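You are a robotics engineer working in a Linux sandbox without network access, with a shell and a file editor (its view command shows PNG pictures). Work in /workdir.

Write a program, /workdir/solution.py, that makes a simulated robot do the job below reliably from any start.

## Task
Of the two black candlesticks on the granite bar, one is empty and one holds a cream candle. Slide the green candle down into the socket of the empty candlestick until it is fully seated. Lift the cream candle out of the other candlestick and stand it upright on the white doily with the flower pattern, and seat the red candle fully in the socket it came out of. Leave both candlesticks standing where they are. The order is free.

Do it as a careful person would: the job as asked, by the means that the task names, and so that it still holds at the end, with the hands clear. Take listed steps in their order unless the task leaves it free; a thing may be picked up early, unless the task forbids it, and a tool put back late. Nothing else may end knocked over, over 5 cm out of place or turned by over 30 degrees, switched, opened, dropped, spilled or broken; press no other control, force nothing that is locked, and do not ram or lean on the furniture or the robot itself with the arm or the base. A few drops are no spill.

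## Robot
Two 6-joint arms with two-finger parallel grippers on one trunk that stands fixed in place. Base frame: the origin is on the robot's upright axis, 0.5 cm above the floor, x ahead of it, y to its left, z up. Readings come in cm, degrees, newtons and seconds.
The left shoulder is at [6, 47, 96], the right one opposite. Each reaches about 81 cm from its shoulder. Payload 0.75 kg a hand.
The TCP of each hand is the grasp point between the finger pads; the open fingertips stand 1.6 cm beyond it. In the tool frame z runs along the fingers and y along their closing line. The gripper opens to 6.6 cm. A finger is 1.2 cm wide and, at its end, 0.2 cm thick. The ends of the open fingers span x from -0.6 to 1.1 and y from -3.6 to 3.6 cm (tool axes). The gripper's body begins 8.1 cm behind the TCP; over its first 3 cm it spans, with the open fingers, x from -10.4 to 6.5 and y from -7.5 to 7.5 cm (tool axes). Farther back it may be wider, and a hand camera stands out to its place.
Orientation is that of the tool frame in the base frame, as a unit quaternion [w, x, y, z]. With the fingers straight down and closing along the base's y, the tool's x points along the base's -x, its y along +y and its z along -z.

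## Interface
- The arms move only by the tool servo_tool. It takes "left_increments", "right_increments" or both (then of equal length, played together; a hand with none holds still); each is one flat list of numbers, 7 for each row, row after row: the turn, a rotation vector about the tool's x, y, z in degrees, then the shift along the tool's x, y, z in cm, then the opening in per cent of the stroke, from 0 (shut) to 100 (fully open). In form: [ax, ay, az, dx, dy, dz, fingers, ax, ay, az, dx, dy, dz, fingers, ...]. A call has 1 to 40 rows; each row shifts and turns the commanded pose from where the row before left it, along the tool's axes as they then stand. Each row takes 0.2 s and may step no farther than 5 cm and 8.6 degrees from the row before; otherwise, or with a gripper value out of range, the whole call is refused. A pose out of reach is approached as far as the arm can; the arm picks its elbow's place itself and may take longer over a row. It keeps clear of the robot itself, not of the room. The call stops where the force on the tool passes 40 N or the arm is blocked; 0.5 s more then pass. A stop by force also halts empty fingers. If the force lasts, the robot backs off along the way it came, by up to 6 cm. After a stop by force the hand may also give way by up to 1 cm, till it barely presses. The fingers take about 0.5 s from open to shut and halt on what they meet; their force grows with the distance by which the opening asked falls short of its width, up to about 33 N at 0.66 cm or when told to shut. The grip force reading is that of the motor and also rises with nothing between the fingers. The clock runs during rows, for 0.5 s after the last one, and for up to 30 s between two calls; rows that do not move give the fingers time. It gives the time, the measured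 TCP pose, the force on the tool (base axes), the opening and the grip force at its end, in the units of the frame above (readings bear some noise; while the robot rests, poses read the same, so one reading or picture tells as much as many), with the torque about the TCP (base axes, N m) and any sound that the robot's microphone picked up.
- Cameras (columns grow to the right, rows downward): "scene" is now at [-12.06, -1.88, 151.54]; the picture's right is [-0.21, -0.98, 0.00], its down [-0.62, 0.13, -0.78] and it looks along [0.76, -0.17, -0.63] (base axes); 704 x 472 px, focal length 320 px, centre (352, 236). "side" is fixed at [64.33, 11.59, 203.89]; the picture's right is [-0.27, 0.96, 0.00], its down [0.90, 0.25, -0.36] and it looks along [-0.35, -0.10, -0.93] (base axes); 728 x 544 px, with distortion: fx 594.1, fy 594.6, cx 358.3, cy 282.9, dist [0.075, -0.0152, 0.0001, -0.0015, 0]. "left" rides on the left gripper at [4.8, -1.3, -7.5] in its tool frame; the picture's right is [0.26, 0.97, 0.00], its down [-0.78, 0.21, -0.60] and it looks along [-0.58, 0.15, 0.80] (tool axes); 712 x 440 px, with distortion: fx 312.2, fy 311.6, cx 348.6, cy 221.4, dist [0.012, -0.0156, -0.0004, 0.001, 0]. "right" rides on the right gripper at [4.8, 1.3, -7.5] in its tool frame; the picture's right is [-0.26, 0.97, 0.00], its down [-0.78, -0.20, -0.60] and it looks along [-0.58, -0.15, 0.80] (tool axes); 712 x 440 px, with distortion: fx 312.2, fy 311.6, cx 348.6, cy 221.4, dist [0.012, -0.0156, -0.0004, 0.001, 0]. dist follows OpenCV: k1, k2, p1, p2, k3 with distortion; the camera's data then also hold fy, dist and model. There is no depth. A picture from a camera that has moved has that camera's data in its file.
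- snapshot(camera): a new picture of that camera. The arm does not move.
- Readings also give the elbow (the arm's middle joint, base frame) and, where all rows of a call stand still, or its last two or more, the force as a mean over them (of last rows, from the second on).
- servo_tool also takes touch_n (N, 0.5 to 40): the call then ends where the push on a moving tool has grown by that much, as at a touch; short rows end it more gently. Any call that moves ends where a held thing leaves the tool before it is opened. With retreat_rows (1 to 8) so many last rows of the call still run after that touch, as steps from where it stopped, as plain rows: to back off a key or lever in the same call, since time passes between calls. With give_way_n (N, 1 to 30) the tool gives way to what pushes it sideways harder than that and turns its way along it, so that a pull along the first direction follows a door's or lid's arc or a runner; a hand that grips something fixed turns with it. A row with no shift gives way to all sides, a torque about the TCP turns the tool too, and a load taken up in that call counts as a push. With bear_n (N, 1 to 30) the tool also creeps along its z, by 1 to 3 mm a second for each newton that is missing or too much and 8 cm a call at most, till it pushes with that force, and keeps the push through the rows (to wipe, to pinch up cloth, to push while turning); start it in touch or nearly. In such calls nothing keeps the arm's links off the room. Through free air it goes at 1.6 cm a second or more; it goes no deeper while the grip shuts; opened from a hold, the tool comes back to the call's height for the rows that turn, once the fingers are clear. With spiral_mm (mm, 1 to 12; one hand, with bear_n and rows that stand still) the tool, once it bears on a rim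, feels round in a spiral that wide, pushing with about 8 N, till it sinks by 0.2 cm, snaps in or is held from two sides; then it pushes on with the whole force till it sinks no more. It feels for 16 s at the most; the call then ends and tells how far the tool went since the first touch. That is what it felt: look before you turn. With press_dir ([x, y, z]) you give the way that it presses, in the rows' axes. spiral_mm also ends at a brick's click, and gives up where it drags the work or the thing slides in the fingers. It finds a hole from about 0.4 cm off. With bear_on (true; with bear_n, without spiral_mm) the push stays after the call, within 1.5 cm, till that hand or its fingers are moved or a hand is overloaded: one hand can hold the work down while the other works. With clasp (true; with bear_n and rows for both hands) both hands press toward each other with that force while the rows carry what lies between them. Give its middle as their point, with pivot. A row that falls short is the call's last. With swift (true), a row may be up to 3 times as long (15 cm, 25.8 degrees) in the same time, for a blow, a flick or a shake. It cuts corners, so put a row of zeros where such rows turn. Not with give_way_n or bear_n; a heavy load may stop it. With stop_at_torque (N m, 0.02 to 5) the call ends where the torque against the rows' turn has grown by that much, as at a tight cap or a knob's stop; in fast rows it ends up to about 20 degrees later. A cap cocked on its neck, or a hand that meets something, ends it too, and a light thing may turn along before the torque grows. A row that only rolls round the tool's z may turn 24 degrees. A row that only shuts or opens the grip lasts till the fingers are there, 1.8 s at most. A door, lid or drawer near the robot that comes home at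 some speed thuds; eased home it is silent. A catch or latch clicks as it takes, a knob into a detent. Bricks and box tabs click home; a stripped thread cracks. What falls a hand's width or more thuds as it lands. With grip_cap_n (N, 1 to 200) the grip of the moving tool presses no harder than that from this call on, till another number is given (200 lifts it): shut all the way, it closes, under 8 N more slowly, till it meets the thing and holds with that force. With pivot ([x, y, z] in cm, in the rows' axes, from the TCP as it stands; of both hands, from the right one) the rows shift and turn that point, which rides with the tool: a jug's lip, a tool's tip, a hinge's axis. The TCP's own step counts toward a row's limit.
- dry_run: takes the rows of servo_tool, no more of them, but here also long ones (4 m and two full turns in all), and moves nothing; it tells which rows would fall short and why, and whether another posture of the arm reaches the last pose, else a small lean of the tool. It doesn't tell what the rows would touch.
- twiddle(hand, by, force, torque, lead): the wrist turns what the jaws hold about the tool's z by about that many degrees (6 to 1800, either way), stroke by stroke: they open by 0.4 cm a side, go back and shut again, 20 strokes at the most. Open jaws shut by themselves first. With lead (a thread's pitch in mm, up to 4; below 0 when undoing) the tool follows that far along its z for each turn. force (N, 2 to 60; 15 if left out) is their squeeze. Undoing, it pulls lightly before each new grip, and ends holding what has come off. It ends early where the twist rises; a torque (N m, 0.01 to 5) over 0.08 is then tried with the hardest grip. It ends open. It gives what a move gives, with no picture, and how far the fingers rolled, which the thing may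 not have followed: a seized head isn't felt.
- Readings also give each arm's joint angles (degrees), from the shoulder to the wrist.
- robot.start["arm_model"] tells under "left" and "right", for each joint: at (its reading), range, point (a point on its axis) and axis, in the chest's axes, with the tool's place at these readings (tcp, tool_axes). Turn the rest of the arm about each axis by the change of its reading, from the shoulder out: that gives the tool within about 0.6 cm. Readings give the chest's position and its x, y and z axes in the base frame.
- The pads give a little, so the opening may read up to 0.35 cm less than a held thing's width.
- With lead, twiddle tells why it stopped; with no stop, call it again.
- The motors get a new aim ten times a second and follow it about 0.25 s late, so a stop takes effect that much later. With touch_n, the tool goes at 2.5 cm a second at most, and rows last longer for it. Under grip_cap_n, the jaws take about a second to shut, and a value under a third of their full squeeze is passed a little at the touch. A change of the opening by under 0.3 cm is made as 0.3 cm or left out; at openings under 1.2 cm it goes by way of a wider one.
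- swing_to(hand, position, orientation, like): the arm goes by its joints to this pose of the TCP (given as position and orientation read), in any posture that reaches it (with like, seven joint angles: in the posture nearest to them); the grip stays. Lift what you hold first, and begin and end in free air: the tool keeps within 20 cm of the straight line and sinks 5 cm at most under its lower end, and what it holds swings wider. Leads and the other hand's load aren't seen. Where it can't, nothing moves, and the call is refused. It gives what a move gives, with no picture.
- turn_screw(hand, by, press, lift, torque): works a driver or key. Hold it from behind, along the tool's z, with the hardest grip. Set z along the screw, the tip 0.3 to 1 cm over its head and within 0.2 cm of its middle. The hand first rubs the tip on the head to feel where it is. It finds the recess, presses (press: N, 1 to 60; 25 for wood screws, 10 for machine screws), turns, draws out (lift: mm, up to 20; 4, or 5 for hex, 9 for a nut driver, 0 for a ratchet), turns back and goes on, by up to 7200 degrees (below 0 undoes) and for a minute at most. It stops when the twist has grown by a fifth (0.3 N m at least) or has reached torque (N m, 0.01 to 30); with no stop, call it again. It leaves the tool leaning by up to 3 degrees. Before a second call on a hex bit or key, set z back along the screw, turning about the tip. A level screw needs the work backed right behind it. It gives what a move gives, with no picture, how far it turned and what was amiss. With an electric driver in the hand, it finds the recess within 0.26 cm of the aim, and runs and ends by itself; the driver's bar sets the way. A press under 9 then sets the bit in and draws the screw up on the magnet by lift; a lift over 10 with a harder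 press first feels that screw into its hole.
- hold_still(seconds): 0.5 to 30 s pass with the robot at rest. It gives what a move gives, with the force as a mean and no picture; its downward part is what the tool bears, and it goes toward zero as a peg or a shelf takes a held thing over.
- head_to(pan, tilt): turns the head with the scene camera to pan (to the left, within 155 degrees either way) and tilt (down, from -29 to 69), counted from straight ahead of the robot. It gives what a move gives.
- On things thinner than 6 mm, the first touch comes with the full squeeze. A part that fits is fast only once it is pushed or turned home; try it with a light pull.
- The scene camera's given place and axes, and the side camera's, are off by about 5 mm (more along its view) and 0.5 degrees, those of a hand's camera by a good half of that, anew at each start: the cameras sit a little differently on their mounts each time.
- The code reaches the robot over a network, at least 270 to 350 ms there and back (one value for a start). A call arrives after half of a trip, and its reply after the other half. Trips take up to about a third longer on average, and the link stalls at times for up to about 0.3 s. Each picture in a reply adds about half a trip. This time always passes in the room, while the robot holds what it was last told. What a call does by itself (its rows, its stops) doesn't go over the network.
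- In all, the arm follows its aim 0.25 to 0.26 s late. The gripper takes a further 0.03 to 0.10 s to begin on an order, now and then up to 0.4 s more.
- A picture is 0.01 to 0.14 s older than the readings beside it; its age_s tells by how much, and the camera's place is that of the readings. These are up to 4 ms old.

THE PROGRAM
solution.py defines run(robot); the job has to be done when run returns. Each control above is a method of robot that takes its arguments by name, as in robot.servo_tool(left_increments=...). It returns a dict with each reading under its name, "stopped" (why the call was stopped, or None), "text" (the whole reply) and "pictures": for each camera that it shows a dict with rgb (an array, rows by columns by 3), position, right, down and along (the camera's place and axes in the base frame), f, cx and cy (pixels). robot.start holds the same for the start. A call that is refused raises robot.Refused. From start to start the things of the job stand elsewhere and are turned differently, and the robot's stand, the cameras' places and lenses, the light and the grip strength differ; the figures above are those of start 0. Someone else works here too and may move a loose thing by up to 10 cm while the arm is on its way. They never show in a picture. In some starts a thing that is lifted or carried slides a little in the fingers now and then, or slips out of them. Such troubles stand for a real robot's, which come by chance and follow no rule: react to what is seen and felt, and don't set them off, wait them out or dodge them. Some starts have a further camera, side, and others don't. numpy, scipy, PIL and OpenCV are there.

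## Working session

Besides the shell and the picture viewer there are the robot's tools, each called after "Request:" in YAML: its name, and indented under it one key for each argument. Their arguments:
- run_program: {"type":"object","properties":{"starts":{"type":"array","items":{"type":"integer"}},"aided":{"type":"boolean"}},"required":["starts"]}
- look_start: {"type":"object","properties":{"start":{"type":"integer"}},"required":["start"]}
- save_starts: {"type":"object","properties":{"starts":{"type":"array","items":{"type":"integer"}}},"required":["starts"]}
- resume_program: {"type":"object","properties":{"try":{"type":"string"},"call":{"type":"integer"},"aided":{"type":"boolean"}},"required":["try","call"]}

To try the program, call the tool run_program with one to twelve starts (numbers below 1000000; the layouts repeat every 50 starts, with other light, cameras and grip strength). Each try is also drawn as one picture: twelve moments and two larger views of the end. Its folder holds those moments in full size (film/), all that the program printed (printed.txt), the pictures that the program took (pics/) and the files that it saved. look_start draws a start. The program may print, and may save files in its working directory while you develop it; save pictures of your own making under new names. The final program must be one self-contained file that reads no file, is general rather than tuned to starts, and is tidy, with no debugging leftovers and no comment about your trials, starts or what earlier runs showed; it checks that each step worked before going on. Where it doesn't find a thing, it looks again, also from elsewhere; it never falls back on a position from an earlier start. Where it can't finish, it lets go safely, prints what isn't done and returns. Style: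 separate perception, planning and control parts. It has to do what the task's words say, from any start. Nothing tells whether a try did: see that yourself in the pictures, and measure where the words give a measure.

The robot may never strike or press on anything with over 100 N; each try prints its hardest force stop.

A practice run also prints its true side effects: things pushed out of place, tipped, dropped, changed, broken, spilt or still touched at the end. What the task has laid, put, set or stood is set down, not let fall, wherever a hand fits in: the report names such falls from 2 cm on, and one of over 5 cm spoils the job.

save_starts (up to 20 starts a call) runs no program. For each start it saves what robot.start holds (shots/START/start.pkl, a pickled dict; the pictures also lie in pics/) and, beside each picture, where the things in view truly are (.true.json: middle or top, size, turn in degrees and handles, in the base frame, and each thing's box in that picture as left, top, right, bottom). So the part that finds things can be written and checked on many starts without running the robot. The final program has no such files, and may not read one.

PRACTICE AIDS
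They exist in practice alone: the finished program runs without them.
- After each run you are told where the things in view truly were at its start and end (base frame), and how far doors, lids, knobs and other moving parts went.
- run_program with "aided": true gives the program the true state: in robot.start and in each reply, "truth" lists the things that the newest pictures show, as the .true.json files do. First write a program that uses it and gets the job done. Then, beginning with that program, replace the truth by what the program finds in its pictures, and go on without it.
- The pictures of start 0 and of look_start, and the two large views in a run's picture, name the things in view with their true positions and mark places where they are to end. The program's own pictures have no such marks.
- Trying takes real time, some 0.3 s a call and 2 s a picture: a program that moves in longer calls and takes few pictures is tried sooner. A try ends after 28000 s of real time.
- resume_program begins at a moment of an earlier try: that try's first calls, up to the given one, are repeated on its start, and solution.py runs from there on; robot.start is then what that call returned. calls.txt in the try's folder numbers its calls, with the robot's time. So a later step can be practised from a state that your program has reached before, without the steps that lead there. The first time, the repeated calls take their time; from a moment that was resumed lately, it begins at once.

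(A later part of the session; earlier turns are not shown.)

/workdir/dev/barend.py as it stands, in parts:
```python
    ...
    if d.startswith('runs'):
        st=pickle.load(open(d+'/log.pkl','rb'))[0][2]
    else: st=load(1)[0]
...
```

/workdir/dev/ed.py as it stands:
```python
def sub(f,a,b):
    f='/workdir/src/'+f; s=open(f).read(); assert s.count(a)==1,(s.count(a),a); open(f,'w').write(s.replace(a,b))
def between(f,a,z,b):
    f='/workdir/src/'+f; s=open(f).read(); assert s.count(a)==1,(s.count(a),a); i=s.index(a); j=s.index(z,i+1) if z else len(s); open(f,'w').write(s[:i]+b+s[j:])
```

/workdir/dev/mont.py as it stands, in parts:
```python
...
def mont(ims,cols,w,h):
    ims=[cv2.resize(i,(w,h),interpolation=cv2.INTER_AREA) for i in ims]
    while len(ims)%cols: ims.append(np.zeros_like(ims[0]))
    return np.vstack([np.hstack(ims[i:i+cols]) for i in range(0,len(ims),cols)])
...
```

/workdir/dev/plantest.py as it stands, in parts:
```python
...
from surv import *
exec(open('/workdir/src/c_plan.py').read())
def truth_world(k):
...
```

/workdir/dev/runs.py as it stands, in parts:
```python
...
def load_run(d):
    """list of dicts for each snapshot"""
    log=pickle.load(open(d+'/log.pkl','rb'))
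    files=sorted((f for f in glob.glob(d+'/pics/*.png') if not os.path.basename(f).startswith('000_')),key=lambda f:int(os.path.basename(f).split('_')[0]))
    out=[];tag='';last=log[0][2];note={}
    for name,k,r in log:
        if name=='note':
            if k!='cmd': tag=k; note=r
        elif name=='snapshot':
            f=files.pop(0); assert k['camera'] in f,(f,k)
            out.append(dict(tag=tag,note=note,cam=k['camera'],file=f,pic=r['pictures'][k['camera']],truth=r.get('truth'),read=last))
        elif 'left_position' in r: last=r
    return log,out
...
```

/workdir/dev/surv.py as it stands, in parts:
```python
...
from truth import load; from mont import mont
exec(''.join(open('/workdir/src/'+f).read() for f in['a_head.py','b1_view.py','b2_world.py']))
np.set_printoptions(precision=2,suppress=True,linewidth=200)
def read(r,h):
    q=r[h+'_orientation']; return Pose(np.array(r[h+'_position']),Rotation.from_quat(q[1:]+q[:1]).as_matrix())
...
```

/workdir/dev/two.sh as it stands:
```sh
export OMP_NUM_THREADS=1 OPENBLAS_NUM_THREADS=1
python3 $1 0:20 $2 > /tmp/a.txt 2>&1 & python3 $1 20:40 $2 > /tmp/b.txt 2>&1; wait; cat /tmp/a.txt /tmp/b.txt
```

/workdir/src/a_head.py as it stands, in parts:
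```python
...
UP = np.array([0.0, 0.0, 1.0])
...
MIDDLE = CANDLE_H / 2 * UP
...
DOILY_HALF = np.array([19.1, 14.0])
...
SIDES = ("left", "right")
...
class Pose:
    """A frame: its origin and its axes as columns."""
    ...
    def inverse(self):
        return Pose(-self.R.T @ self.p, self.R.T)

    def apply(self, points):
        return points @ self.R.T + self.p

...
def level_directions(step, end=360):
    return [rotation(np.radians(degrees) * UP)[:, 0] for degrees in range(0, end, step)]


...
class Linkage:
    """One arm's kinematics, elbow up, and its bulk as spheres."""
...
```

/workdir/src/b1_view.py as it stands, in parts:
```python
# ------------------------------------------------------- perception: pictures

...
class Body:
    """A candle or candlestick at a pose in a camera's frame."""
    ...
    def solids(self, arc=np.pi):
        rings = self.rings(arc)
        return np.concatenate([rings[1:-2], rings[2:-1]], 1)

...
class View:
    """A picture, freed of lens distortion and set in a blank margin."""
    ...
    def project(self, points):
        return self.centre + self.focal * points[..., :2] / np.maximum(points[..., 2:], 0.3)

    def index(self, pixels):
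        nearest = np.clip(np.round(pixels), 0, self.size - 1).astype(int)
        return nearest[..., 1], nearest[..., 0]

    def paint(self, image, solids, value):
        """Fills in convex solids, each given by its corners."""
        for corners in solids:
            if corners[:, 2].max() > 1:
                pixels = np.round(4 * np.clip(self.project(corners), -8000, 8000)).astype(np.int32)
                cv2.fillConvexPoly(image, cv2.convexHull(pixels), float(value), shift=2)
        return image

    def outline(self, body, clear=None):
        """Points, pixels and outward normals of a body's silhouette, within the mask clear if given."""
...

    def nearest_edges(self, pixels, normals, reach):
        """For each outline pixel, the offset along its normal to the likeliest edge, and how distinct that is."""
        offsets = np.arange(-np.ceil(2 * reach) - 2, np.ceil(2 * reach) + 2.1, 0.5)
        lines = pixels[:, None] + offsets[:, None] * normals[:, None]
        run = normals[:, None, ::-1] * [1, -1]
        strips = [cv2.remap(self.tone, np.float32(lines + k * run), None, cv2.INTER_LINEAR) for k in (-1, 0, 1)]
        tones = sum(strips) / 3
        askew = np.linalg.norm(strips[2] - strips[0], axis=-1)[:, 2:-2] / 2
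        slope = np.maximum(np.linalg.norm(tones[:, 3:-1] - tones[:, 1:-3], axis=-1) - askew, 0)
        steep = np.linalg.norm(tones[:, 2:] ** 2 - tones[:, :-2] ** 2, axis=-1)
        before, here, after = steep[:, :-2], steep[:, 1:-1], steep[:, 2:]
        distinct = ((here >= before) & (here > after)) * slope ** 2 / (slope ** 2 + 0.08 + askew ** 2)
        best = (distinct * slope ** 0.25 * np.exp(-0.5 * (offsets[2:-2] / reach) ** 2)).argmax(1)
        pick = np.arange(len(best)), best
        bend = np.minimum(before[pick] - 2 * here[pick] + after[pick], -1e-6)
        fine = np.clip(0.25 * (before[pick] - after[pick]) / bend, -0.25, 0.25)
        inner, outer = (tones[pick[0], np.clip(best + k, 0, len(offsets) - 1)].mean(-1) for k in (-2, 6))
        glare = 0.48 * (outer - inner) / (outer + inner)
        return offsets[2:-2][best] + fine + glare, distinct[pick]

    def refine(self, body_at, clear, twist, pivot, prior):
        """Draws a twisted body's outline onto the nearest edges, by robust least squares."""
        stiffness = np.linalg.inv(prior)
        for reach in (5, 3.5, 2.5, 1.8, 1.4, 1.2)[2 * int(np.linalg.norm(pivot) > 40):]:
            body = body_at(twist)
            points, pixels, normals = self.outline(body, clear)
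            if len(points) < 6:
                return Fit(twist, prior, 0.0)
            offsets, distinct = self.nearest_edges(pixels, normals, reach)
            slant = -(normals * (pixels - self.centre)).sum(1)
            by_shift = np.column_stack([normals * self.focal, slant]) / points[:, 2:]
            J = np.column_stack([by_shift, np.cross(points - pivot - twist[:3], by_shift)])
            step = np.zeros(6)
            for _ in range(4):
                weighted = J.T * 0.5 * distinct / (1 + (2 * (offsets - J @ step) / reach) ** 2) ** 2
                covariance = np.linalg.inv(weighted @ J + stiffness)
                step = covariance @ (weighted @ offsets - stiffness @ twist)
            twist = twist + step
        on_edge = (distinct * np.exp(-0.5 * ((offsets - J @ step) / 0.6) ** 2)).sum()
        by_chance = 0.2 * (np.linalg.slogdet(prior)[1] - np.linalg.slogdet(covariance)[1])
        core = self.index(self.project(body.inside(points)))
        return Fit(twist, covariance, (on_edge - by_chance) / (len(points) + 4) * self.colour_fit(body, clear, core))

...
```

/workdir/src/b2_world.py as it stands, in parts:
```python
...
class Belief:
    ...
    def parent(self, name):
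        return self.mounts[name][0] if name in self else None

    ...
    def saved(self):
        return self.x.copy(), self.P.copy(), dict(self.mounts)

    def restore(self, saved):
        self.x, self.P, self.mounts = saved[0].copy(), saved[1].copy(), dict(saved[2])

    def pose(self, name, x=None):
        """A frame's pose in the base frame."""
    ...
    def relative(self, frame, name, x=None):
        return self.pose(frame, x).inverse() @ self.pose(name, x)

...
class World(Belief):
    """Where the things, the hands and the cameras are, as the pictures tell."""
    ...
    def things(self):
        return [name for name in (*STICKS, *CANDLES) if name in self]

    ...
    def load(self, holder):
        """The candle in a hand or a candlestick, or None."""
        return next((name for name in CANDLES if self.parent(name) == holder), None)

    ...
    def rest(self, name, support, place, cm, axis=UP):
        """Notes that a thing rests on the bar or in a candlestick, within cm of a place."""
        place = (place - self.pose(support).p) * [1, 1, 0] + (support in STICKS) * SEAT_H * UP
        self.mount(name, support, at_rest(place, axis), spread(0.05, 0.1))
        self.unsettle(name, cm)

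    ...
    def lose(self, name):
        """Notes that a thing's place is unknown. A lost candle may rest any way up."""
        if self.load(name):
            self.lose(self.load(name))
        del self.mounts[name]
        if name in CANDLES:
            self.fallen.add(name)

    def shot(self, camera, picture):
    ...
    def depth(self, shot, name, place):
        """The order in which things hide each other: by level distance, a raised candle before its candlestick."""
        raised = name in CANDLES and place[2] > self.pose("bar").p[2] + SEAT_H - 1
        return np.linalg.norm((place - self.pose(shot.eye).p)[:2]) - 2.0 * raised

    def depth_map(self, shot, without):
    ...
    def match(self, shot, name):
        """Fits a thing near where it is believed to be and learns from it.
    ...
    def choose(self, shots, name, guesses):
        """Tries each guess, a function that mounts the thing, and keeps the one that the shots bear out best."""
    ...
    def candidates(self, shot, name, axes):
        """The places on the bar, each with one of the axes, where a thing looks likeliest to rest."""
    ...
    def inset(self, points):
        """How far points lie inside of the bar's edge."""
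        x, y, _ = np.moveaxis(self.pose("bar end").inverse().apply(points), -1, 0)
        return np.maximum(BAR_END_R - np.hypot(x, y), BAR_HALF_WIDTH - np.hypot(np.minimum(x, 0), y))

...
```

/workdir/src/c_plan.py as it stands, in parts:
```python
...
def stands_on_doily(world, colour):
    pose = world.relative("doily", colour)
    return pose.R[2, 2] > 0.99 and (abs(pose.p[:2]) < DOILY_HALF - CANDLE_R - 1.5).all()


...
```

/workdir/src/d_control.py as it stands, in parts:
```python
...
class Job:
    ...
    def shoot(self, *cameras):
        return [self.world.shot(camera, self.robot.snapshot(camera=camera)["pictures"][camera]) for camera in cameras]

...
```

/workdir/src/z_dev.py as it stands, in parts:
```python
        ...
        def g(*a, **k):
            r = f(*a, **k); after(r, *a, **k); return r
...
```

View /workdir/dev/m.png

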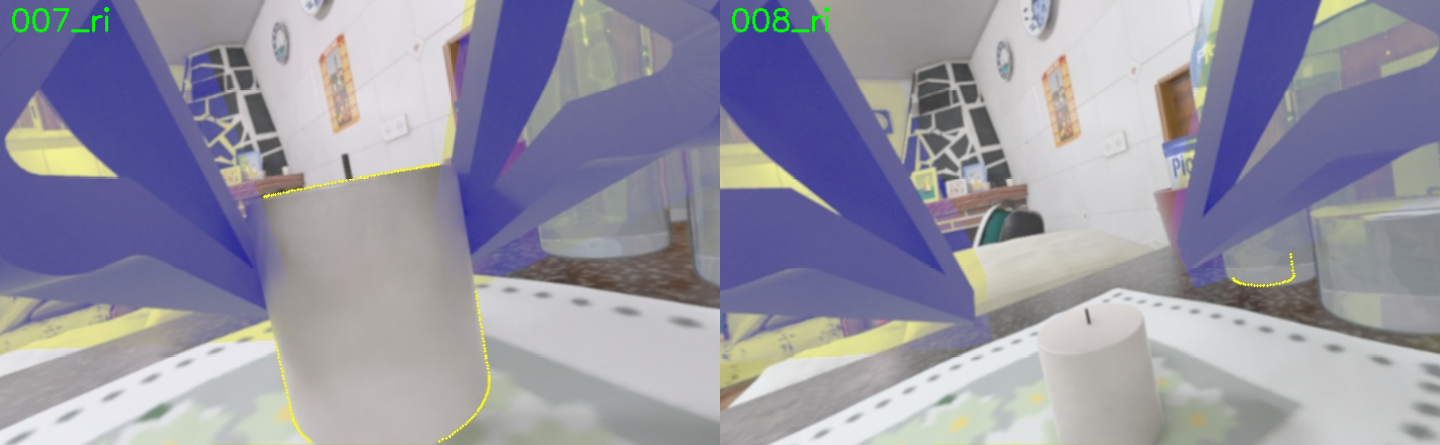

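```bash
cd /workdir && cat > dev/replay.py <<'E'
import sys,glob,json,pickle,os
from PIL import Image
SRC=''.join(open('/workdir/src/'+f).read() for f in['a_head.py','b1_view.py','b2_world.py','c_plan.py'])
for a,b in json.loads(os.environ.get('SUB','[]')): assert a in SRC,a; SRC=SRC.replace(a,b)
exec(SRC)
cv2.setNumThreads(1)
np.set_printoptions(precision=2,suppress=True,linewidth=200)
def looks(d):
    """yields (look number, world after the look, {camera: loader}, truth)"""
    log=pickle.load(open(d+'/log.pkl','rb')); st=log[0][2]; k=0; pics={}; fresh=True; truth=None
    files=sorted(f for f in glob.glob(d+'/pics/*.png') if not os.path.basename(f).startswith('000'))
    for name,a,r in log[1:]:
        if name=='snapshot':
            if fresh: pics={}; fresh=False
            f=files[k]; k+=1; assert a['camera'] in os.path.basename(f)
            pics[a['camera']]=(lambda f=f,p=r['pictures'][a['camera']]:{**p,'rgb':np.array(Image.open(f).convert('RGB'))}); truth=r.get('truth')
        elif name=='state':
            fresh=True; w=World({h:Linkage(h,st) for h in SIDES})
            if len(r[0])!=len(w.x): return
            w.x,w.P=r[0].copy(),r[1].copy(); w.mounts={n:(m[0],Pose(m[1],m[2])) for n,m in r[2].items()}; w.joints,w.openings=r[3],r[4]
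            yield a,w,pics,truth
def overlay(w,sh,names=None):
    v=sh.view; im=np.uint8((v.tone**2).clip(0,255))[:,:,::-1].copy(); im[~sh.free,0]=150
    for n in names if names is not None else w.things():
        if n in w:
          for p in v.outline(Body(n,w.relative(sh.eye,n)),w.depth_map(sh,n)>w.depth(sh,n,w.pose(n).p))[1][::2]:
            cv2.circle(im,tuple(np.round(p*4).astype(int).tolist()),4,(0,0,255),-1,shift=2)
    im=im[v.MARGIN:-v.MARGIN,v.MARGIN:-v.MARGIN]
    return (im[::-1,::-1] if sh.eye[0] in 'lr' else im).copy()
E
cat > dev/grain.py <<'E'
exec(open('/workdir/dev/replay.py').read())
for s in range(0,40,3):
    st=pickle.load(open(f'shots/{s}/start.pkl','rb')); o=[]
    for c,p in st['pictures'].items():
        v=View(p); t=cv2.blur(v.tone,(1,3)); g=np.linalg.norm(t[:,1:]-t[:,:-1],axis=-1); m=v.valid[:,1:]&(v.tone[:,1:].min(-1)**2>0.7*v.white)
        o.append('%s %.3f %.3f'%(c[:2],np.percentile(g[m],25),np.percentile(g[m],50)))
    print(s,o)
E
python3 dev/grain.py; for r in runs/01[023]*; do echo $r $(grep -E -A1 '^   grip False' -A3 $r/dev.txt | grep LOOK | grep -o 'cr/[lr]. [0-9.]*' | cut -d' ' -f2) '|' $(grep LOOK $r/dev.txt | tail -12 | grep -o 'cr/sc [0-9.]*' | cut -d' ' -f2); done
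```

```text
0 ['sc 0.046 0.089', 'ri 0.020 0.035', 'le 0.065 0.153', 'si 0.072 0.181']
3 ['sc 0.037 0.079', 'ri 0.017 0.031', 'le 0.066 0.150', 'si 0.033 0.079']
6 ['sc 0.025 0.062', 'ri 0.012 0.023', 'le 0.079 0.177', 'si 0.041 0.098']
9 ['sc 0.029 0.064', 'ri 0.025 0.043', 'le 0.072 0.157', 'si 0.044 0.125']
12 ['sc 0.048 0.105', 'ri 0.014 0.025', 'le 0.067 0.146', 'si 0.037 0.090']
15 ['sc 0.030 0.086', 'ri 0.018 0.036', 'le 0.070 0.148', 'si 0.070 0.161']
18 ['sc 0.042 0.090', 'ri 0.027 0.048', 'le 0.082 0.176', 'si 0.047 0.121']
21 ['sc 0.043 0.089', 'ri 0.018 0.032', 'le 0.071 0.157', 'si 0.064 0.164']
24 ['sc 0.027 0.060', 'ri 0.032 0.053', 'le 0.069 0.161', 'si 0.033 0.080']
27 ['sc 0.034 0.079', 'ri 0.016 0.033', 'le 0.082 0.171', 'si 0.058 0.174']
30 ['sc 0.031 0.067', 'ri 0.026 0.044', 'le 0.074 0.154', 'si 0.047 0.124']
33 ['sc 0.029 0.066', 'ri 0.011 0.022', 'le 0.068 0.153', 'si 0.082 0.198']
36 ['sc 0.028 0.064', 'ri 0.016 0.029', 'le 0.071 0.161', 'si 0.041 0.106']
39 ['sc 0.029 0.083', 'ri 0.035 0.060', 'le 0.079 0.169', 'si 0.070 0.183']
runs/010_start1 0.24 0.60 0.61 |
runs/010_start10 0.64 0.59 | 0.41
runs/010_start3 0.62 0.48 | 0.33
runs/010_start4 0.63 0.36 |
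runs/010_start5 0.32 |
runs/010_start6 0.68 | 0.58
runs/010_start8 0.59 0.53 | 0.52
runs/010_start9 0.69 0.65 | 0.50
runs/012_start0 0.60 0.16 0.57 | 0.26
runs/012_start15 0.36 0.55 | 0.45 0.45 0.41 0.46
runs/012_start17 0.56 | 0.40 0.40 0.42 0.42 0.43
runs/012_start29 0.55 0.35 0.51 0.60 | 0.55 0.48
runs/013_start11 0.29 0.28 0.17 0.33 0.28 0.32 | 0.21 0.18 0.17 0.17
runs/013_start15 0.47 0.43 | 0.48 0.48
runs/013_start17 0.54 | 0.34 0.06 0.05
runs/013_start27 0.59 | 0.32 0.10 0.16 0.24 0.16 0.39 0.41
```

```bash
cd /workdir && cd dev && python3 - <<'E'
from ed import *
sub('b1_view.py','def nearest_edges(self, pixels, normals, reach):','def nearest_edges(self, pixels, normals, reach, faint):')
sub('b1_view.py','(slope ** 2 + 0.08 + askew ** 2)','(slope ** 2 + faint ** 2 + askew ** 2)')
sub('b1_view.py','self.nearest_edges(pixels, normals, reach)','self.nearest_edges(pixels, normals, reach, 0.14 if body.colour == "cream" else 0.28)')
E
cd .. && cat > dev/cream.py <<'E'
exec(open('/workdir/dev/replay.py').read())
runs=sorted(glob.glob('runs/01[2-9]*'))[int(sys.argv[1]!='0:20')::2]
rnd=np.random.default_rng(0); out=[]
one=View.nearest_edges; F=[0]
View.nearest_edges=lambda s,p,n,r,f: one(s,p,n,r,F[0])
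om=World.match; LOG=[]
def m(self,shot,name):
    q=om(self,shot,name); LOG.append((q or 0,self.relative('doily',name).apply(MIDDLE),self.inset(self.pose(name).p))); return q
World.match=m
for d in runs:
    for n,w,pics,truth in looks(d):
        if 'doily' not in w or n>30: continue
        for cam,pic in pics.items():
            sh=w.shot(cam,pic()); sv=w.saved()
            def each(f):
                r=[]
                for F[0] in (0.28,0.18,0.12):
                    w.restore(sv); r.append(f())
                w.restore(sv); return r
            if w.parent('cream')=='bar':
                p=w.pose('cream').p if d!='runs/013_start11' else np.array([71.1,-21,87.8])
                if not stands_on_doily(w,'cream') and d!='runs/013_start11': continue
                def f(): w.rest('cream','bar',p,0.5); return w.match(sh,'cream')
                out.append(('true',cam,d,n,each(f)))
            elif 'cream' in w:
                for k in range(3):
                    p=w.pose('doily').apply(np.r_[rnd.uniform(-9,9,2),0])
                    def f(): w.rest('cream','bar',p,0.5); return w.match(sh,'cream')
                    if np.linalg.norm(w.pose('cream').p-p)>12: out.append(('absent',cam,d,n,each(f)))
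            if n%3==2 and 'cream' in w:
                t=w.relative('doily','cream').apply(MIDDLE) if d!='runs/013_start11' or n<8 else w.pose('doily').inverse().apply(np.array([71.1,-21,90.5]))
                if w.parent('cream')!='bar': continue
                w.lose('cream'); C=w.candidates(sh,'cream',[UP,*level_directions(30,180)]); w.restore(sv)
                def f():
                    LOG.clear(); w.lose('cream'); w.choose([sh],'cream',[partial(w.rest,'cream','bar',pl,1.5,ax) for pl,ax in C])
                    return [(q,np.linalg.norm(p-t),p,i) for q,p,i in LOG]
                out.append(('find',cam,d,n,each(f)))
pickle.dump(out,open('/tmp/cream%d.pkl'%(sys.argv[1]!='0:20'),'wb'))
E
cat > dev/cream2.py <<'E'
import pickle,numpy as np
np.set_printoptions(precision=2,suppress=True,linewidth=200)
O=sum([pickle.load(open('/tmp/cream%d.pkl'%k,'rb')) for k in (0,1)],[])
for kind in('true','absent'):
  for sc in (0,1):
    a=np.array([o[4] for o in O if o[0]==kind and (o[1]=='scene')==sc and None not in o[4]])
    print(kind,'scene' if sc else 'wrist',len(a)); print(np.percentile(a,[0,5,25,50,75,95,100],axis=0).T)
for o in O:
    if o[0]=='find':
        s=''
        for r in o[4]:
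            g=max([x[0] for x in r if x[1]<3]+[0]); b=max([x for x in r if x[1]>=3],key=lambda x:x[0],default=(0,0,np.zeros(3),0))
            s+='  %.2f/%.2f'%(g,b[0])
        if b[0]>0.3 or 0<g<0.5: print(o[2][5:],o[3],o[1],s,b[2][:2].round(),'inset %.0f'%b[3])
E
time bash dev/two.sh dev/cream.py; python3 dev/cream2.py
```

```text
true wrist 77
[[0.   0.07 0.43 0.51 0.59 0.67 0.69]
 [0.   0.08 0.47 0.55 0.61 0.68 0.7 ]
 [0.   0.11 0.5  0.58 0.64 0.69 0.72]]
true scene 46
[[0.06 0.32 0.43 0.45 0.48 0.54 0.55]
 [0.08 0.34 0.46 0.48 0.52 0.56 0.58]
 [0.09 0.36 0.48 0.5  0.53 0.57 0.59]]
absent wrist 96
[[-0.    0.01  0.04  0.07  0.11  0.16  0.22]
 [ 0.01  0.02  0.05  0.08  0.11  0.17  0.24]
 [ 0.02  0.03  0.06  0.1   0.12  0.18  0.24]]
absent scene 66
[[0.   0.02 0.04 0.08 0.13 0.18 0.22]
 [0.   0.02 0.06 0.09 0.14 0.19 0.23]
 [0.   0.03 0.06 0.11 0.15 0.2  0.23]]
012_start0 23 left   0.48/0.45  0.50/0.46  0.50/0.47 [-18.  -8.] inset 10
012_start0 23 scene   0.00/0.34  0.00/0.35  0.00/0.36 [ 21. -11.] inset 8
012_start0 29 left   0.00/0.44  0.00/0.45  0.00/0.46 [27. -0.] inset 17
012_start17 8 right   0.56/0.44  0.62/0.47  0.66/0.48 [14. 16.] inset 6
012_start17 11 right   0.00/0.52  0.00/0.53  0.00/0.53 [-46.  21.] inset -2
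012_start17 14 scene   0.00/0.34  0.00/0.35  0.00/0.34 [-17. -12.] inset 7
012_start17 20 right   0.00/0.47  0.00/0.47  0.00/0.47 [-10.  -5.] inset 16
012_start17 23 right   0.00/0.34  0.00/0.35  0.00/0.36 [-10.  27.] inset -5
012_start17 23 scene   0.00/0.29  0.00/0.30  0.00/0.32 [23. -9.] inset 10
012_start17 29 left   0.00/0.35  0.00/0.37  0.00/0.37 [-50.  14.] inset -1
012_start17 29 right   0.59/0.46  0.63/0.48  0.64/0.48 [24.  0.] inset 16
012_start17 29 scene   0.00/0.31  0.00/0.33  0.00/0.34 [ 20. -11.] inset 6
013_start11 8 right   0.00/0.40  0.00/0.41  0.00/0.43 [-1. 14.] inset 8
013_start11 11 left   0.68/0.34  0.69/0.35  0.69/0.35 [-33.  27.] inset -2
013_start11 14 scene   0.00/0.36  0.00/0.36  0.00/0.36 [ 20. -11.] inset 8
013_start11 17 left   0.00/0.46  0.00/0.48  0.00/0.47 [ 5. -9.] inset 11
013_start11 20 right   0.00/0.39  0.00/0.39  0.00/0.40 [-9. -2.] inset 18
013_start11 23 right   0.00/0.40  0.00/0.43  0.00/0.43 [-16.  -8.] inset 9
013_start11 29 left   0.00/0.47  0.00/0.47  0.00/0.47 [-18.  10.] inset 14
013_start11 29 right   0.60/0.45  0.64/0.45  0.65/0.45 [ 14. -14.] inset 7
013_start11 29 scene   0.00/0.34  0.00/0.35  0.00/0.36 [ 21. -11.] inset 8
013_start17 8 right   0.54/0.47  0.60/0.49  0.64/0.45 [14. 16.] inset 5
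013_start17 14 scene   0.00/0.34  0.00/0.35  0.00/0.35 [-17. -12.] inset 7
013_start17 20 scene   0.00/0.34  0.00/0.35  0.00/0.35 [-17. -12.] inset 7
012_start15 8 right   0.00/0.31  0.00/0.32  0.00/0.31 [ 4. 14.] inset -2
012_start15 11 right   0.00/0.43  0.00/0.44  0.00/0.45 [-35.  47.] inset -2
012_start15 14 right   0.00/0.41  0.00/0.42  0.00/0.44 [-8. 28.] inset 14
012_start15 17 scene   0.00/0.42  0.00/0.42  0.00/0.43 [-1. 29.] inset 12
012_start15 20 right   0.00/0.47  0.00/0.48  0.00/0.49 [-5. 22.] inset 8
012_start29 8 right   0.00/0.45  0.00/0.45  0.00/0.47 [-14.  15.] inset 7
012_start29 11 left   0.69/0.48  0.70/0.49  0.71/0.49 [-18.   7.] inset 18
012_start29 14 left   0.00/0.45  0.00/0.47  0.00/0.47 [-55.  12.] inset -6
012_start29 14 scene   0.00/0.36  0.00/0.36  0.00/0.36 [-8. 10.] inset 12
012_start29 17 left   0.69/0.30  0.70/0.32  0.71/0.32 [-17. -12.] inset 7
012_start29 20 scene   0.00/0.35  0.00/0.36  0.00/0.36 [-7. 10.] inset 12
012_start29 23 left   0.00/0.31  0.00/0.32  0.00/0.33 [20. -8.] inset 10
012_start29 26 left   0.51/0.36  0.55/0.36  0.56/0.37 [20. -8.] inset 10
012_start29 29 left   0.49/0.37  0.52/0.40  0.54/0.38 [0. 6.] inset 18
013_start15 14 right   0.47/0.28  0.54/0.30  0.58/0.32 [ 4. 15.] inset 8
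013_start15 17 right   0.00/0.57  0.00/0.58  0.00/0.58 [-6. 28.] inset -5
013_start15 20 scene   0.46/0.43  0.48/0.43  0.49/0.44 [-1. 29.] inset -6
013_start15 29 right   0.00/0.35  0.00/0.35  0.00/0.36 [ 3. -9.] inset 10
013_start15 29 scene   0.42/0.34  0.44/0.34  0.45/0.35 [13.  5.] inset 20
013_start27 8 right   0.59/0.42  0.62/0.43  0.63/0.44 [14. 23.] inset -0
013_start27 20 right   0.39/0.28  0.45/0.29  0.49/0.30 [-1.  3.] inset 20
013_start27 20 scene   0.00/0.32  0.00/0.32  0.00/0.33 [-18. -14.] inset 5
013_start27 26 right   0.00/0.39  0.00/0.40  0.00/0.40 [-23.  17.] inset 8
013_start27 29 right   0.00/0.29  0.00/0.31  0.00/0.32 [-22.  17.] inset 8
real	1m45.846s
user	3m6.918s
sys	0m3.556s
```

```bash
cd /workdir && cat > dev/cream3.py <<'E'
exec(open('/workdir/dev/replay.py').read()); sys.path.insert(0,'dev'); from mont import mont
ims=[]
for d in sorted(glob.glob('runs/01[2-9]*')):
    done={}
    for n,w,pics,truth in looks(d):
        if 'doily' not in w or w.parent('cream')!='bar': continue
        if d=='runs/013_start11': w.rest('cream','bar',np.array([71.1,-21,87.8]),0.5)
        for cam,pic in pics.items():
            if n-done.get(cam,-99)<(9 if cam!='scene' else 99): continue
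            sh=w.shot(cam,pic()); v=sh.view; q=w.match(sh,'cream')
            if q is None: continue
            done[cam]=n
            b=Body('cream',w.relative(sh.eye,'cream')); clear=w.depth_map(sh,'cream')>w.depth(sh,'cream',w.pose('cream').p)
            area=(cv2.erode(v.paint(np.zeros(sh.free.shape,np.uint8),b.solids(),1),np.ones((5,5)))>0)&clear
            L=2*np.log(v.tone)
            g=np.mgrid[-19:19:.3,-14:14:.3,0:1].reshape(3,-1).T; g=g[abs((DOILY_HALF-abs(g[:,:2])).min(1)-3)<1.5]
            at=v.index(v.project(w.relative(sh.eye,'doily').apply(g))); k=w.depth_map(sh,None)[at]>999; D=L[at][k]
            f=lambda A:'rb %s gb %s light %s'%(np.percentile(A[:,0]-A[:,2],[10,50,90]),np.percentile(A[:,1]-A[:,2],[50]),np.percentile(np.exp(A.max(1))/v.white,[10,90])) if len(A)>10 else ''
            print(d[5:],n,cam[:2],'%.2f'%q,f(L[area]),'| doily',f(D))
            c=v.project(w.relative(sh.eye,'cream').apply(MIDDLE)); r=7*v.focal[0]/w.relative(sh.eye,'cream').p[2]
            im=cv2.getRectSubPix(np.uint8((v.tone**2).clip(0,255))[:,:,::-1].copy(),(int(2*r),int(2*r)),tuple(c.tolist())); im=cv2.resize(im if cam=='scene' else im[::-1,::-1],(160,160)); cv2.putText(im,'%.2f'%q,(2,14),0,.5,(0,0,255),1); ims.append(im)
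cv2.imwrite('dev/m.png',mont(ims,9,160,160))
E
python3 dev/cream3.py
```

```text
012_start0 22 ri 0.69 rb [0.06 0.1  0.12] gb [0.05] light [0.55 1.05] | doily rb [-0.04 -0.03 -0.01] gb [-0.02] light [0.79 1.26]
012_start0 23 le 0.54 rb [0.07 0.09 0.1 ] gb [0.05] light [0.75 1.05] | doily rb [-0.04 -0.04 -0.03] gb [-0.01] light [0.97 1.26]
012_start0 23 sc 0.22 rb [0.07 0.07 0.08] gb [0.03] light [1.05 1.12] | doily rb [-0.03 -0.02 -0.01] gb [-0.01] light [0.97 1.27]
012_start0 33 le 0.32 rb [0.06 0.06 0.07] gb [0.03] light [0.9  1.03] | doily rb [-0.03 -0.03 -0.03] gb [-0.] light [0.75 1.14]
012_start0 36 ri 0.63 rb [0.07 0.09 0.11] gb [0.06] light [0.63 1.04] | doily rb [-0.04 -0.04 -0.02] gb [-0.02] light [0.86 1.31]
012_start0 45 le 0.41 rb [0.04 0.06 0.08] gb [0.03] light [0.84 1.14] | doily rb [-0.05 -0.05 -0.04] gb [-0.03] light [0.95 1.29]
012_start0 45 ri 0.71 rb [0.03 0.04 0.07] gb [0.04] light [0.75 1.2 ] | doily rb [-0.07 -0.07 -0.06] gb [-0.02] light [1.01 1.42]
012_start15 8 ri 0.41 rb [0.02 0.08 0.14] gb [0.04] light [0.58 1.24] | doily rb [-0.03 -0.02 -0.01] gb [-0.01] light [0.81 1.21]
012_start15 9 sc 0.50 rb [0.03 0.04 0.06] gb [0.03] light [0.74 1.13] | doily rb [-0.06 -0.06 -0.05] gb [-0.02] light [0.99 1.31]
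012_start15 51 ri 0.68 rb [0.04 0.05 0.1 ] gb [0.02] light [0.67 1.09] | doily rb [-0.06 -0.05 -0.04] gb [-0.03] light [0.9 1.3]
012_start15 60 ri 0.58 rb [-0.1  -0.08  0.01] gb [-0.06] light [0.67 1.35] | doily rb [-0.18 -0.17 -0.17] gb [-0.11] light [1.09 1.52]
012_start15 76 ri 0.59 rb [-0.09 -0.07  0.03] gb [-0.06] light [0.65 1.36] | doily rb [-0.17 -0.16 -0.16] gb [-0.1] light [0.96 1.52]
012_start15 90 ri 0.61 rb [-0.1  -0.08  0.02] gb [-0.06] light [0.65 1.36] | doily rb [-0.18 -0.17 -0.17] gb [-0.11] light [1.08 1.53]
012_start17 8 ri 0.66 rb [0.04 0.08 0.14] gb [0.05] light [0.6  1.21] | doily rb [-0.04 -0.03 -0.01] gb [-0.01] light [0.87 1.27]
012_start17 9 sc 0.43 rb [0.07 0.08 0.09] gb [0.04] light [0.87 1.24] | doily rb [-0.03 -0.02 -0.02] gb [-0.01] light [1.12 1.33]
012_start17 18 ri 0.67 rb [0.04 0.05 0.06] gb [0.01] light [0.89 1.14] | doily rb [-0.06 -0.05 -0.03] gb [-0.03] light [1.  1.3]
012_start17 27 ri 0.69 rb [-0.01  0.    0.04] gb [0.] light [0.75 1.22] | doily rb [-0.11 -0.1  -0.09] gb [-0.05] light [1.01 1.44]
012_start29 8 ri 0.64 rb [0.05 0.07 0.13] gb [0.03] light [0.65 1.15] | doily rb [-0.05 -0.04 -0.02] gb [-0.02] light [0.91 1.32]
012_start29 9 le 0.61 rb [0.06 0.07 0.08] gb [0.03] light [0.83 1.2 ] | doily rb [-0.05 -0.04 -0.03] gb [-0.02] light [1.1  1.36]
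012_start29 9 sc 0.52 rb [0.05 0.05 0.07] gb [0.02] light [0.91 1.19] | doily rb [-0.05 -0.05 -0.04] gb [-0.02] light [1.03 1.33]
012_start29 20 le 0.62 rb [0.05 0.06 0.08] gb [0.04] light [1.01 1.21] | doily rb [-0.04 -0.04 -0.03] gb [-0.01] light [1.   1.31]
012_start29 29 le 0.56 rb [0.06 0.08 0.09] gb [0.05] light [0.89 1.21] | doily rb [-0.03 -0.03 -0.03] gb [-0.] light [1.   1.31]
012_start29 30 ri 0.54 rb [0.05 0.07 0.11] gb [0.03] light [0.65 1.14] | doily rb [-0.05 -0.04 -0.02] gb [-0.02] light [0.84 1.28]
012_start29 39 le 0.45 rb [0.04 0.05 0.07] gb [0.02] light [0.87 1.18] | doily rb [-0.06 -0.06 -0.04] gb [-0.03] light [1.1  1.33]
012_start29 39 ri 0.60 rb [0.   0.02 0.06] gb [0.02] light [0.79 1.25] | doily rb [-0.1  -0.09 -0.08] gb [-0.04] light [1.12 1.48]
013_start11 8 ri 0.51 rb [0.06 0.09 0.12] gb [0.05] light [0.58 1.  ] | doily rb [-0.05 -0.04 -0.01] gb [-0.02] light [0.82 1.25]
013_start11 9 sc 0.54 rb [0.07 0.07 0.08] gb [0.03] light [0.88 1.13] | doily rb [-0.04 -0.03 -0.03] gb [-0.02] light [1.04 1.29]
013_start11 10 le 0.68 rb [0.07 0.09 0.1 ] gb [0.05] light [0.89 1.21] | doily rb [-0.14 -0.09 -0.02] gb [-0.04] light [1.21 1.47]
013_start11 19 ri 0.63 rb [0.05 0.07 0.08] gb [0.05] light [0.71 1.09] | doily rb [-0.05 -0.05 -0.03] gb [-0.02] light [0.94 1.29]
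013_start11 28 ri 0.67 rb [0.   0.02 0.04] gb [0.02] light [0.76 1.2 ] | doily rb [-0.1  -0.1  -0.08] gb [-0.05] light [1.14 1.45]
013_start15 14 ri 0.59 rb [0.02 0.09 0.16] gb [0.05] light [0.59 1.3 ] | doily rb [-0.02 -0.02 -0.01] gb [-0.01] light [0.94 1.27]
013_start15 15 sc 0.49 rb [0.03 0.04 0.06] gb [0.03] light [0.73 1.13] | doily rb [-0.06 -0.06 -0.05] gb [-0.02] light [0.99 1.31]
013_start15 29 ri 0.32 rb [0.08 0.13 0.15] gb [0.11] light [0.61 0.85] | doily rb [-0.04 -0.03 -0.01] gb [-0.01] light [0.86 1.3 ]
013_start15 42 ri 0.69 rb [0.04 0.04 0.05] gb [0.01] light [0.89 1.14] | doily rb [-0.06 -0.05 -0.05] gb [-0.03] light [0.92 1.33]
013_start15 51 ri 0.62 rb [-0.11 -0.08  0.02] gb [-0.07] light [0.64 1.37] | doily rb [-0.18 -0.18 -0.17] gb [-0.11] light [1.09 1.53]
013_start17 8 ri 0.64 rb [0.03 0.08 0.14] gb [0.04] light [0.58 1.16] | doily rb [-0.04 -0.03 -0.01] gb [-0.01] light [0.85 1.22]
013_start17 9 sc 0.41 rb [0.07 0.08 0.1 ] gb [0.04] light [0.88 1.25] | doily rb [-0.03 -0.02 -0.01] gb [-0.01] light [1.12 1.33]
013_start17 20 ri 0.63 rb [0.04 0.05 0.07] gb [0.01] light [0.87 1.17] | doily rb [-0.05 -0.04 -0.03] gb [-0.02] light [1.03 1.32]
013_start17 30 ri 0.05 rb [-0.12 -0.11 -0.1 ] gb [-0.03] light [0.84 1.31] | doily rb [-0.12 -0.11 -0.09] gb [-0.05] light [0.98 1.45]
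013_start27 8 ri 0.64 rb [0.03 0.08 0.13] gb [0.05] light [0.56 1.21] | doily rb [-0.04 -0.03 -0.02] gb [-0.01] light [0.87 1.25]
013_start27 9 le 0.00 rb [-0.19 -0.1  -0.1 ] gb [-0.05] light [0.89 1.21] | doily rb [-0.22 -0.21 -0.21] gb [-0.12] light [1.36 1.71]
013_start27 9 sc 0.42 rb [-0.02 -0.01  0.02] gb [-0.01] light [0.8 1.2] | doily rb [-0.11 -0.11 -0.09] gb [-0.06] light [1.13 1.4 ]
013_start27 20 ri 0.50 rb [0.06 0.07 0.14] gb [0.04] light [0.65 1.19] | doily rb [-0.04 -0.03 -0.02] gb [-0.01] light [0.98 1.32]
013_start27 30 ri 0.57 rb [-0.11 -0.08  0.01] gb [-0.07] light [0.65 1.38] | doily rb [-0.19 -0.18 -0.18] gb [-0.12] light [1.14 1.55]
```

View /workdir/dev/m.png

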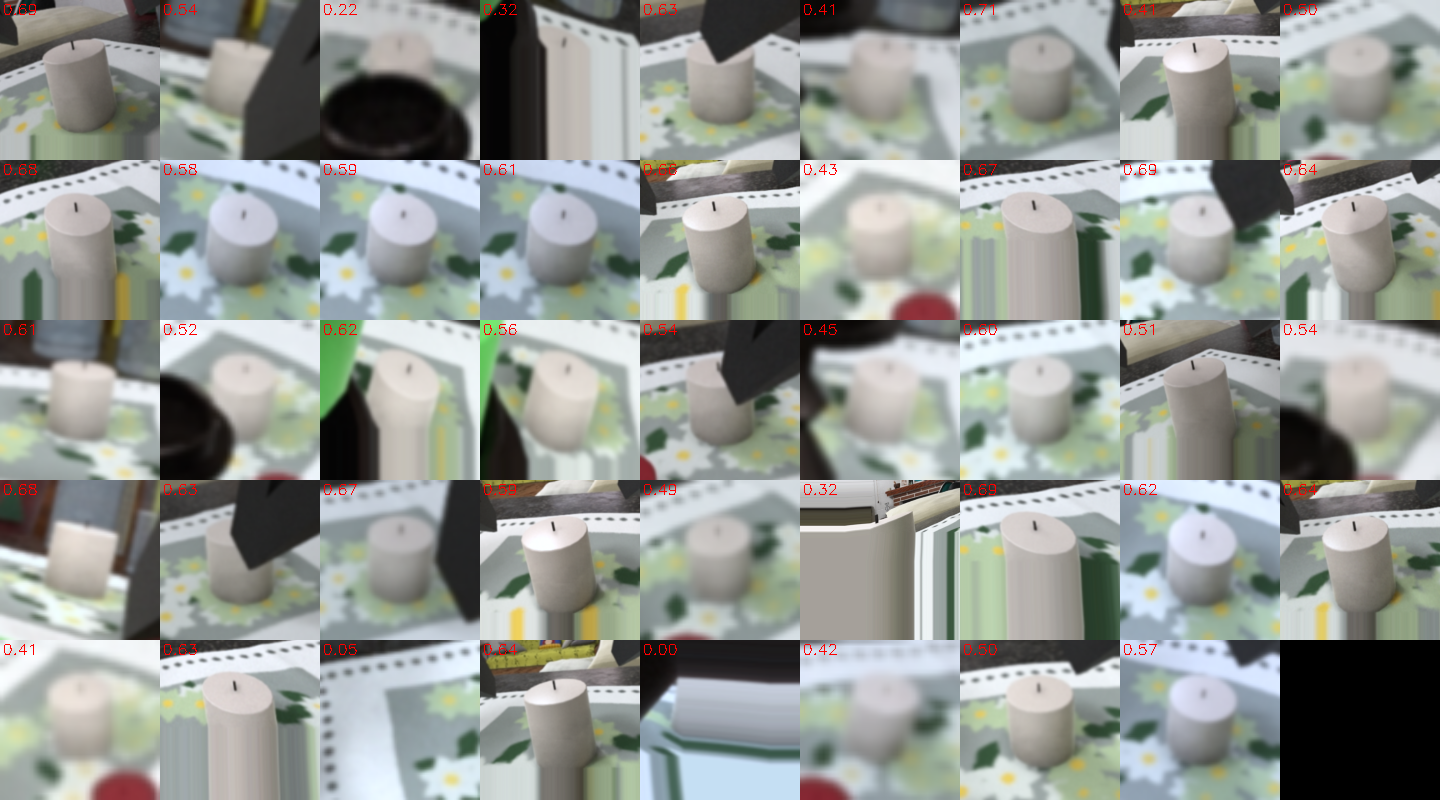

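```bash
cd /workdir && cat > dev/cream4.py <<'E'
exec(open('/workdir/dev/replay.py').read().replace("exec(SRC)","exec(SRC.replace('rgb * (white.mean() / white)','rgb'))"))
for d in sorted(glob.glob('runs/01[2-9]*'))[int(sys.argv[1]!='0:20')::2]:
    D={}; C={}
    for n,w,pics,truth in looks(d):
        if 'doily' not in w or n>45: continue
        for cam,pic in pics.items():
            sh=w.shot(cam,pic()); v=sh.view; L=2*np.log(v.tone)
            g=np.mgrid[-19:19:.5,-14:14:.5,0:1].reshape(3,-1).T; g=g[abs((DOILY_HALF-abs(g[:,:2])).min(1)-3)<1.5]
            at=v.index(v.project(w.relative(sh.eye,'doily').apply(g))); k=w.depth_map(sh,None)[at]>999; A=L[at][k]
            f=lambda A:np.median(A[:,:2]-A[:,1:],axis=0)
            if len(A)>100: D.setdefault(cam,[]).append(np.r_[f(A),np.exp(np.median(A))/100])
            if 'cream' in w and (n<8 or w.parent('cream')!='bar'):
                b=Body('cream',w.relative(sh.eye,'cream')); clear=w.depth_map(sh,'cream')>w.depth(sh,'cream',w.pose('cream').p)
                area=(cv2.erode(v.paint(np.zeros(sh.free.shape,np.uint8),b.solids(),1),np.ones((5,5)))>0)&clear
                if area.sum()>30: C.setdefault(cam,[]).append(f(L[area]))
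    for cam in D:
        a=np.array(D[cam]); m=np.median(a,axis=0); c=np.array(C.get(cam,[[9,9]]))-m[:2]
        print(d[5:],cam[:2],len(a),'doily',m,'range',a.min(0)-m,a.max(0)-m,'| cream',c.min(0),c.max(0))
E
bash dev/two.sh dev/cream4.py; grep -n 'cr/' runs/013_start17/dev.txt | cut -c1-200 | sed -n 9,30p
```

```text
012_start0 sc 17 doily [-0.04  0.    1.99] range [-0.   -0.   -0.06] [0.   0.   0.03] | cream [0.05 0.04] [0.06 0.04]
012_start0 le 7 doily [-0.01  0.02  2.05] range [-0.  -0.  -0.5] [0.01 0.01 0.14] | cream [9.01 8.98] [9.01 8.98]
012_start0 ri 28 doily [-0.02  0.03  1.89] range [-0.   -0.   -0.33] [0.01 0.01 0.11] | cream [0.05 0.04] [0.1 0.1]
012_start17 sc 10 doily [0.   0.02 2.33] range [-0.   -0.   -0.16] [0.   0.   0.07] | cream [0.04 0.03] [0.05 0.03]
012_start17 ri 23 doily [0.02 0.04 2.06] range [-0.   -0.02 -0.18] [0.  0.  0.4] | cream [0.05 0.03] [0.09 0.09]
013_start11 sc 10 doily [-0.02  0.05  2.23] range [-0.   -0.   -0.07] [0.   0.   0.02] | cream [0.04 0.03] [0.05 0.03]
013_start11 ri 20 doily [0.01 0.04 1.95] range [-0.   -0.   -0.28] [0.01 0.01 0.14] | cream [0.06 0.05] [0.1  0.09]
013_start11 le 9 doily [0.05 0.07 2.27] range [-0.04 -0.02 -0.36] [0.01 0.   0.22] | cream [8.95 8.93] [8.95 8.93]
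013_start17 sc 9 doily [0.   0.02 2.29] range [-0.   -0.   -0.14] [0.   0.   0.12] | cream [0.04 0.03] [0.05 0.03]
013_start17 ri 22 doily [0.02 0.04 2.01] range [-0.01 -0.02 -0.2 ] [0.  0.  0.5] | cream [0.05 0.03] [0.09 0.09]
012_start15 sc 14 doily [-0.04  0.02  2.08] range [-0.   -0.   -0.05] [0.   0.   0.05] | cream [0.05 0.03] [0.05 0.03]
012_start15 ri 10 doily [0.01 0.02 2.24] range [-0.   -0.   -0.23] [0.   0.   0.14] | cream [0.05 0.03] [0.09 0.08]
012_start29 sc 12 doily [-0.    0.02  2.33] range [-0.   -0.   -0.19] [0.   0.   0.03] | cream [0.05 0.03] [0.05 0.03]
012_start29 ri 18 doily [0.03 0.05 2.11] range [-0.   -0.   -0.33] [0.   0.   0.35] | cream [0.06 0.04] [0.09 0.08]
012_start29 le 20 doily [-0.    0.03  2.31] range [-0.   -0.01 -0.33] [0.   0.01 0.24] | cream [9.   8.97] [9.   8.97]
013_start15 sc 16 doily [-0.04  0.02  2.11] range [-0.   -0.   -0.16] [0.   0.   0.03] | cream [0.05 0.03] [0.05 0.03]
013_start15 ri 22 doily [0.01 0.02 2.22] range [-0.01 -0.01 -0.32] [0.   0.01 0.27] | cream [0.05 0.03] [0.1  0.08]
013_start27 sc 9 doily [0.05 0.07 2.16] range [-0.   -0.   -0.06] [0.   0.   0.02] | cream [0.05 0.03] [0.05 0.04]
013_start27 ri 10 doily [-0.03  0.01  2.18] range [-0.   -0.   -0.35] [0.   0.   0.11] | cream [0.06 0.04] [0.09 0.08]
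013_start27 le 7 doily [-0.03  0.    2.16] range [-0.   -0.   -0.14] [0.  0.  0.2] | cream [9.03 9.  ] [9.03 9.  ]
56:LOOK 9 call 37 t=69 se/ri 0.73, se/sc 0.67, fi/ri 0.75, fi/sc 0.69, gr/ri 0.67, gr/sc 0.77, re/ri 0.73, re/sc 0.75, cr/ri 0.42, cr/sc 0.33
63:LOOK 11 call 41 t=77 fi/ri 0.80, gr/ri 0.71, se/ri 0.73, re/ri 0.67, cr/ri 0.37
67:LOOK 12 call 44 t=82 fi/ri 0.80, gr/ri 0.60, se/ri 0.77, cr/ri 0.36
73:LOOK 13 call 49 t=90 fi/ri 0.75, gr/ri 0.61, se/ri 0.60, cr/ri 0.63
78:LOOK 14 call 52 t=100 fi/ri 0.71, fi/sc 0.71, gr/ri 0.68, se/sc 0.61, re/sc 0.75, cr/sc 0.33
83:LOOK 15 call 55 t=106 gr/ri 0.64, fi/ri 0.00, fi/sc 0.67, se/sc 0.58, re/sc 0.75, cr/sc 0.37
113:LOOK 20 call 74 t=137 fi/ri 0.74, fi/sc 0.70, se/ri 0.60, se/sc 0.61, cr/ri 0.57, cr/sc 0.34, gr/ri 0.55, gr/sc 0.71, re/sc 0.76
118:LOOK 21 call 76 t=142 re/ri 0.84, se/ri 0.57, cr/ri 0.59, fi/ri 0.59
121:LOOK 22 call 78 t=145 re/ri 0.84, cr/ri 0.00, cr/ri 0.21, cr/ri 0.34, cr/ri 0.19, se/ri 0.58
126:LOOK 23 call 82 t=152 re/ri 0.71, cr/ri 0.04, cr/ri 0.13, cr/ri 0.24, cr/ri 0.26, cr/ri 0.18
137:LOOK 25 call 90 t=168 fi/ri 0.53, fi/sc 0.65, se/ri 0.51, se/sc 0.59, re/ri 0.73, gr/sc 0.65, cr/sc 0.06
166:LOOK 30 call 108 t=197 se/ri 0.74, se/sc 0.62, fi/ri 0.66, fi/sc 0.65, re/ri 0.49, re/sc 0.59, gr/ri 0.64, gr/sc 0.70, cr/ri 0.03, cr/sc 0.05
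```

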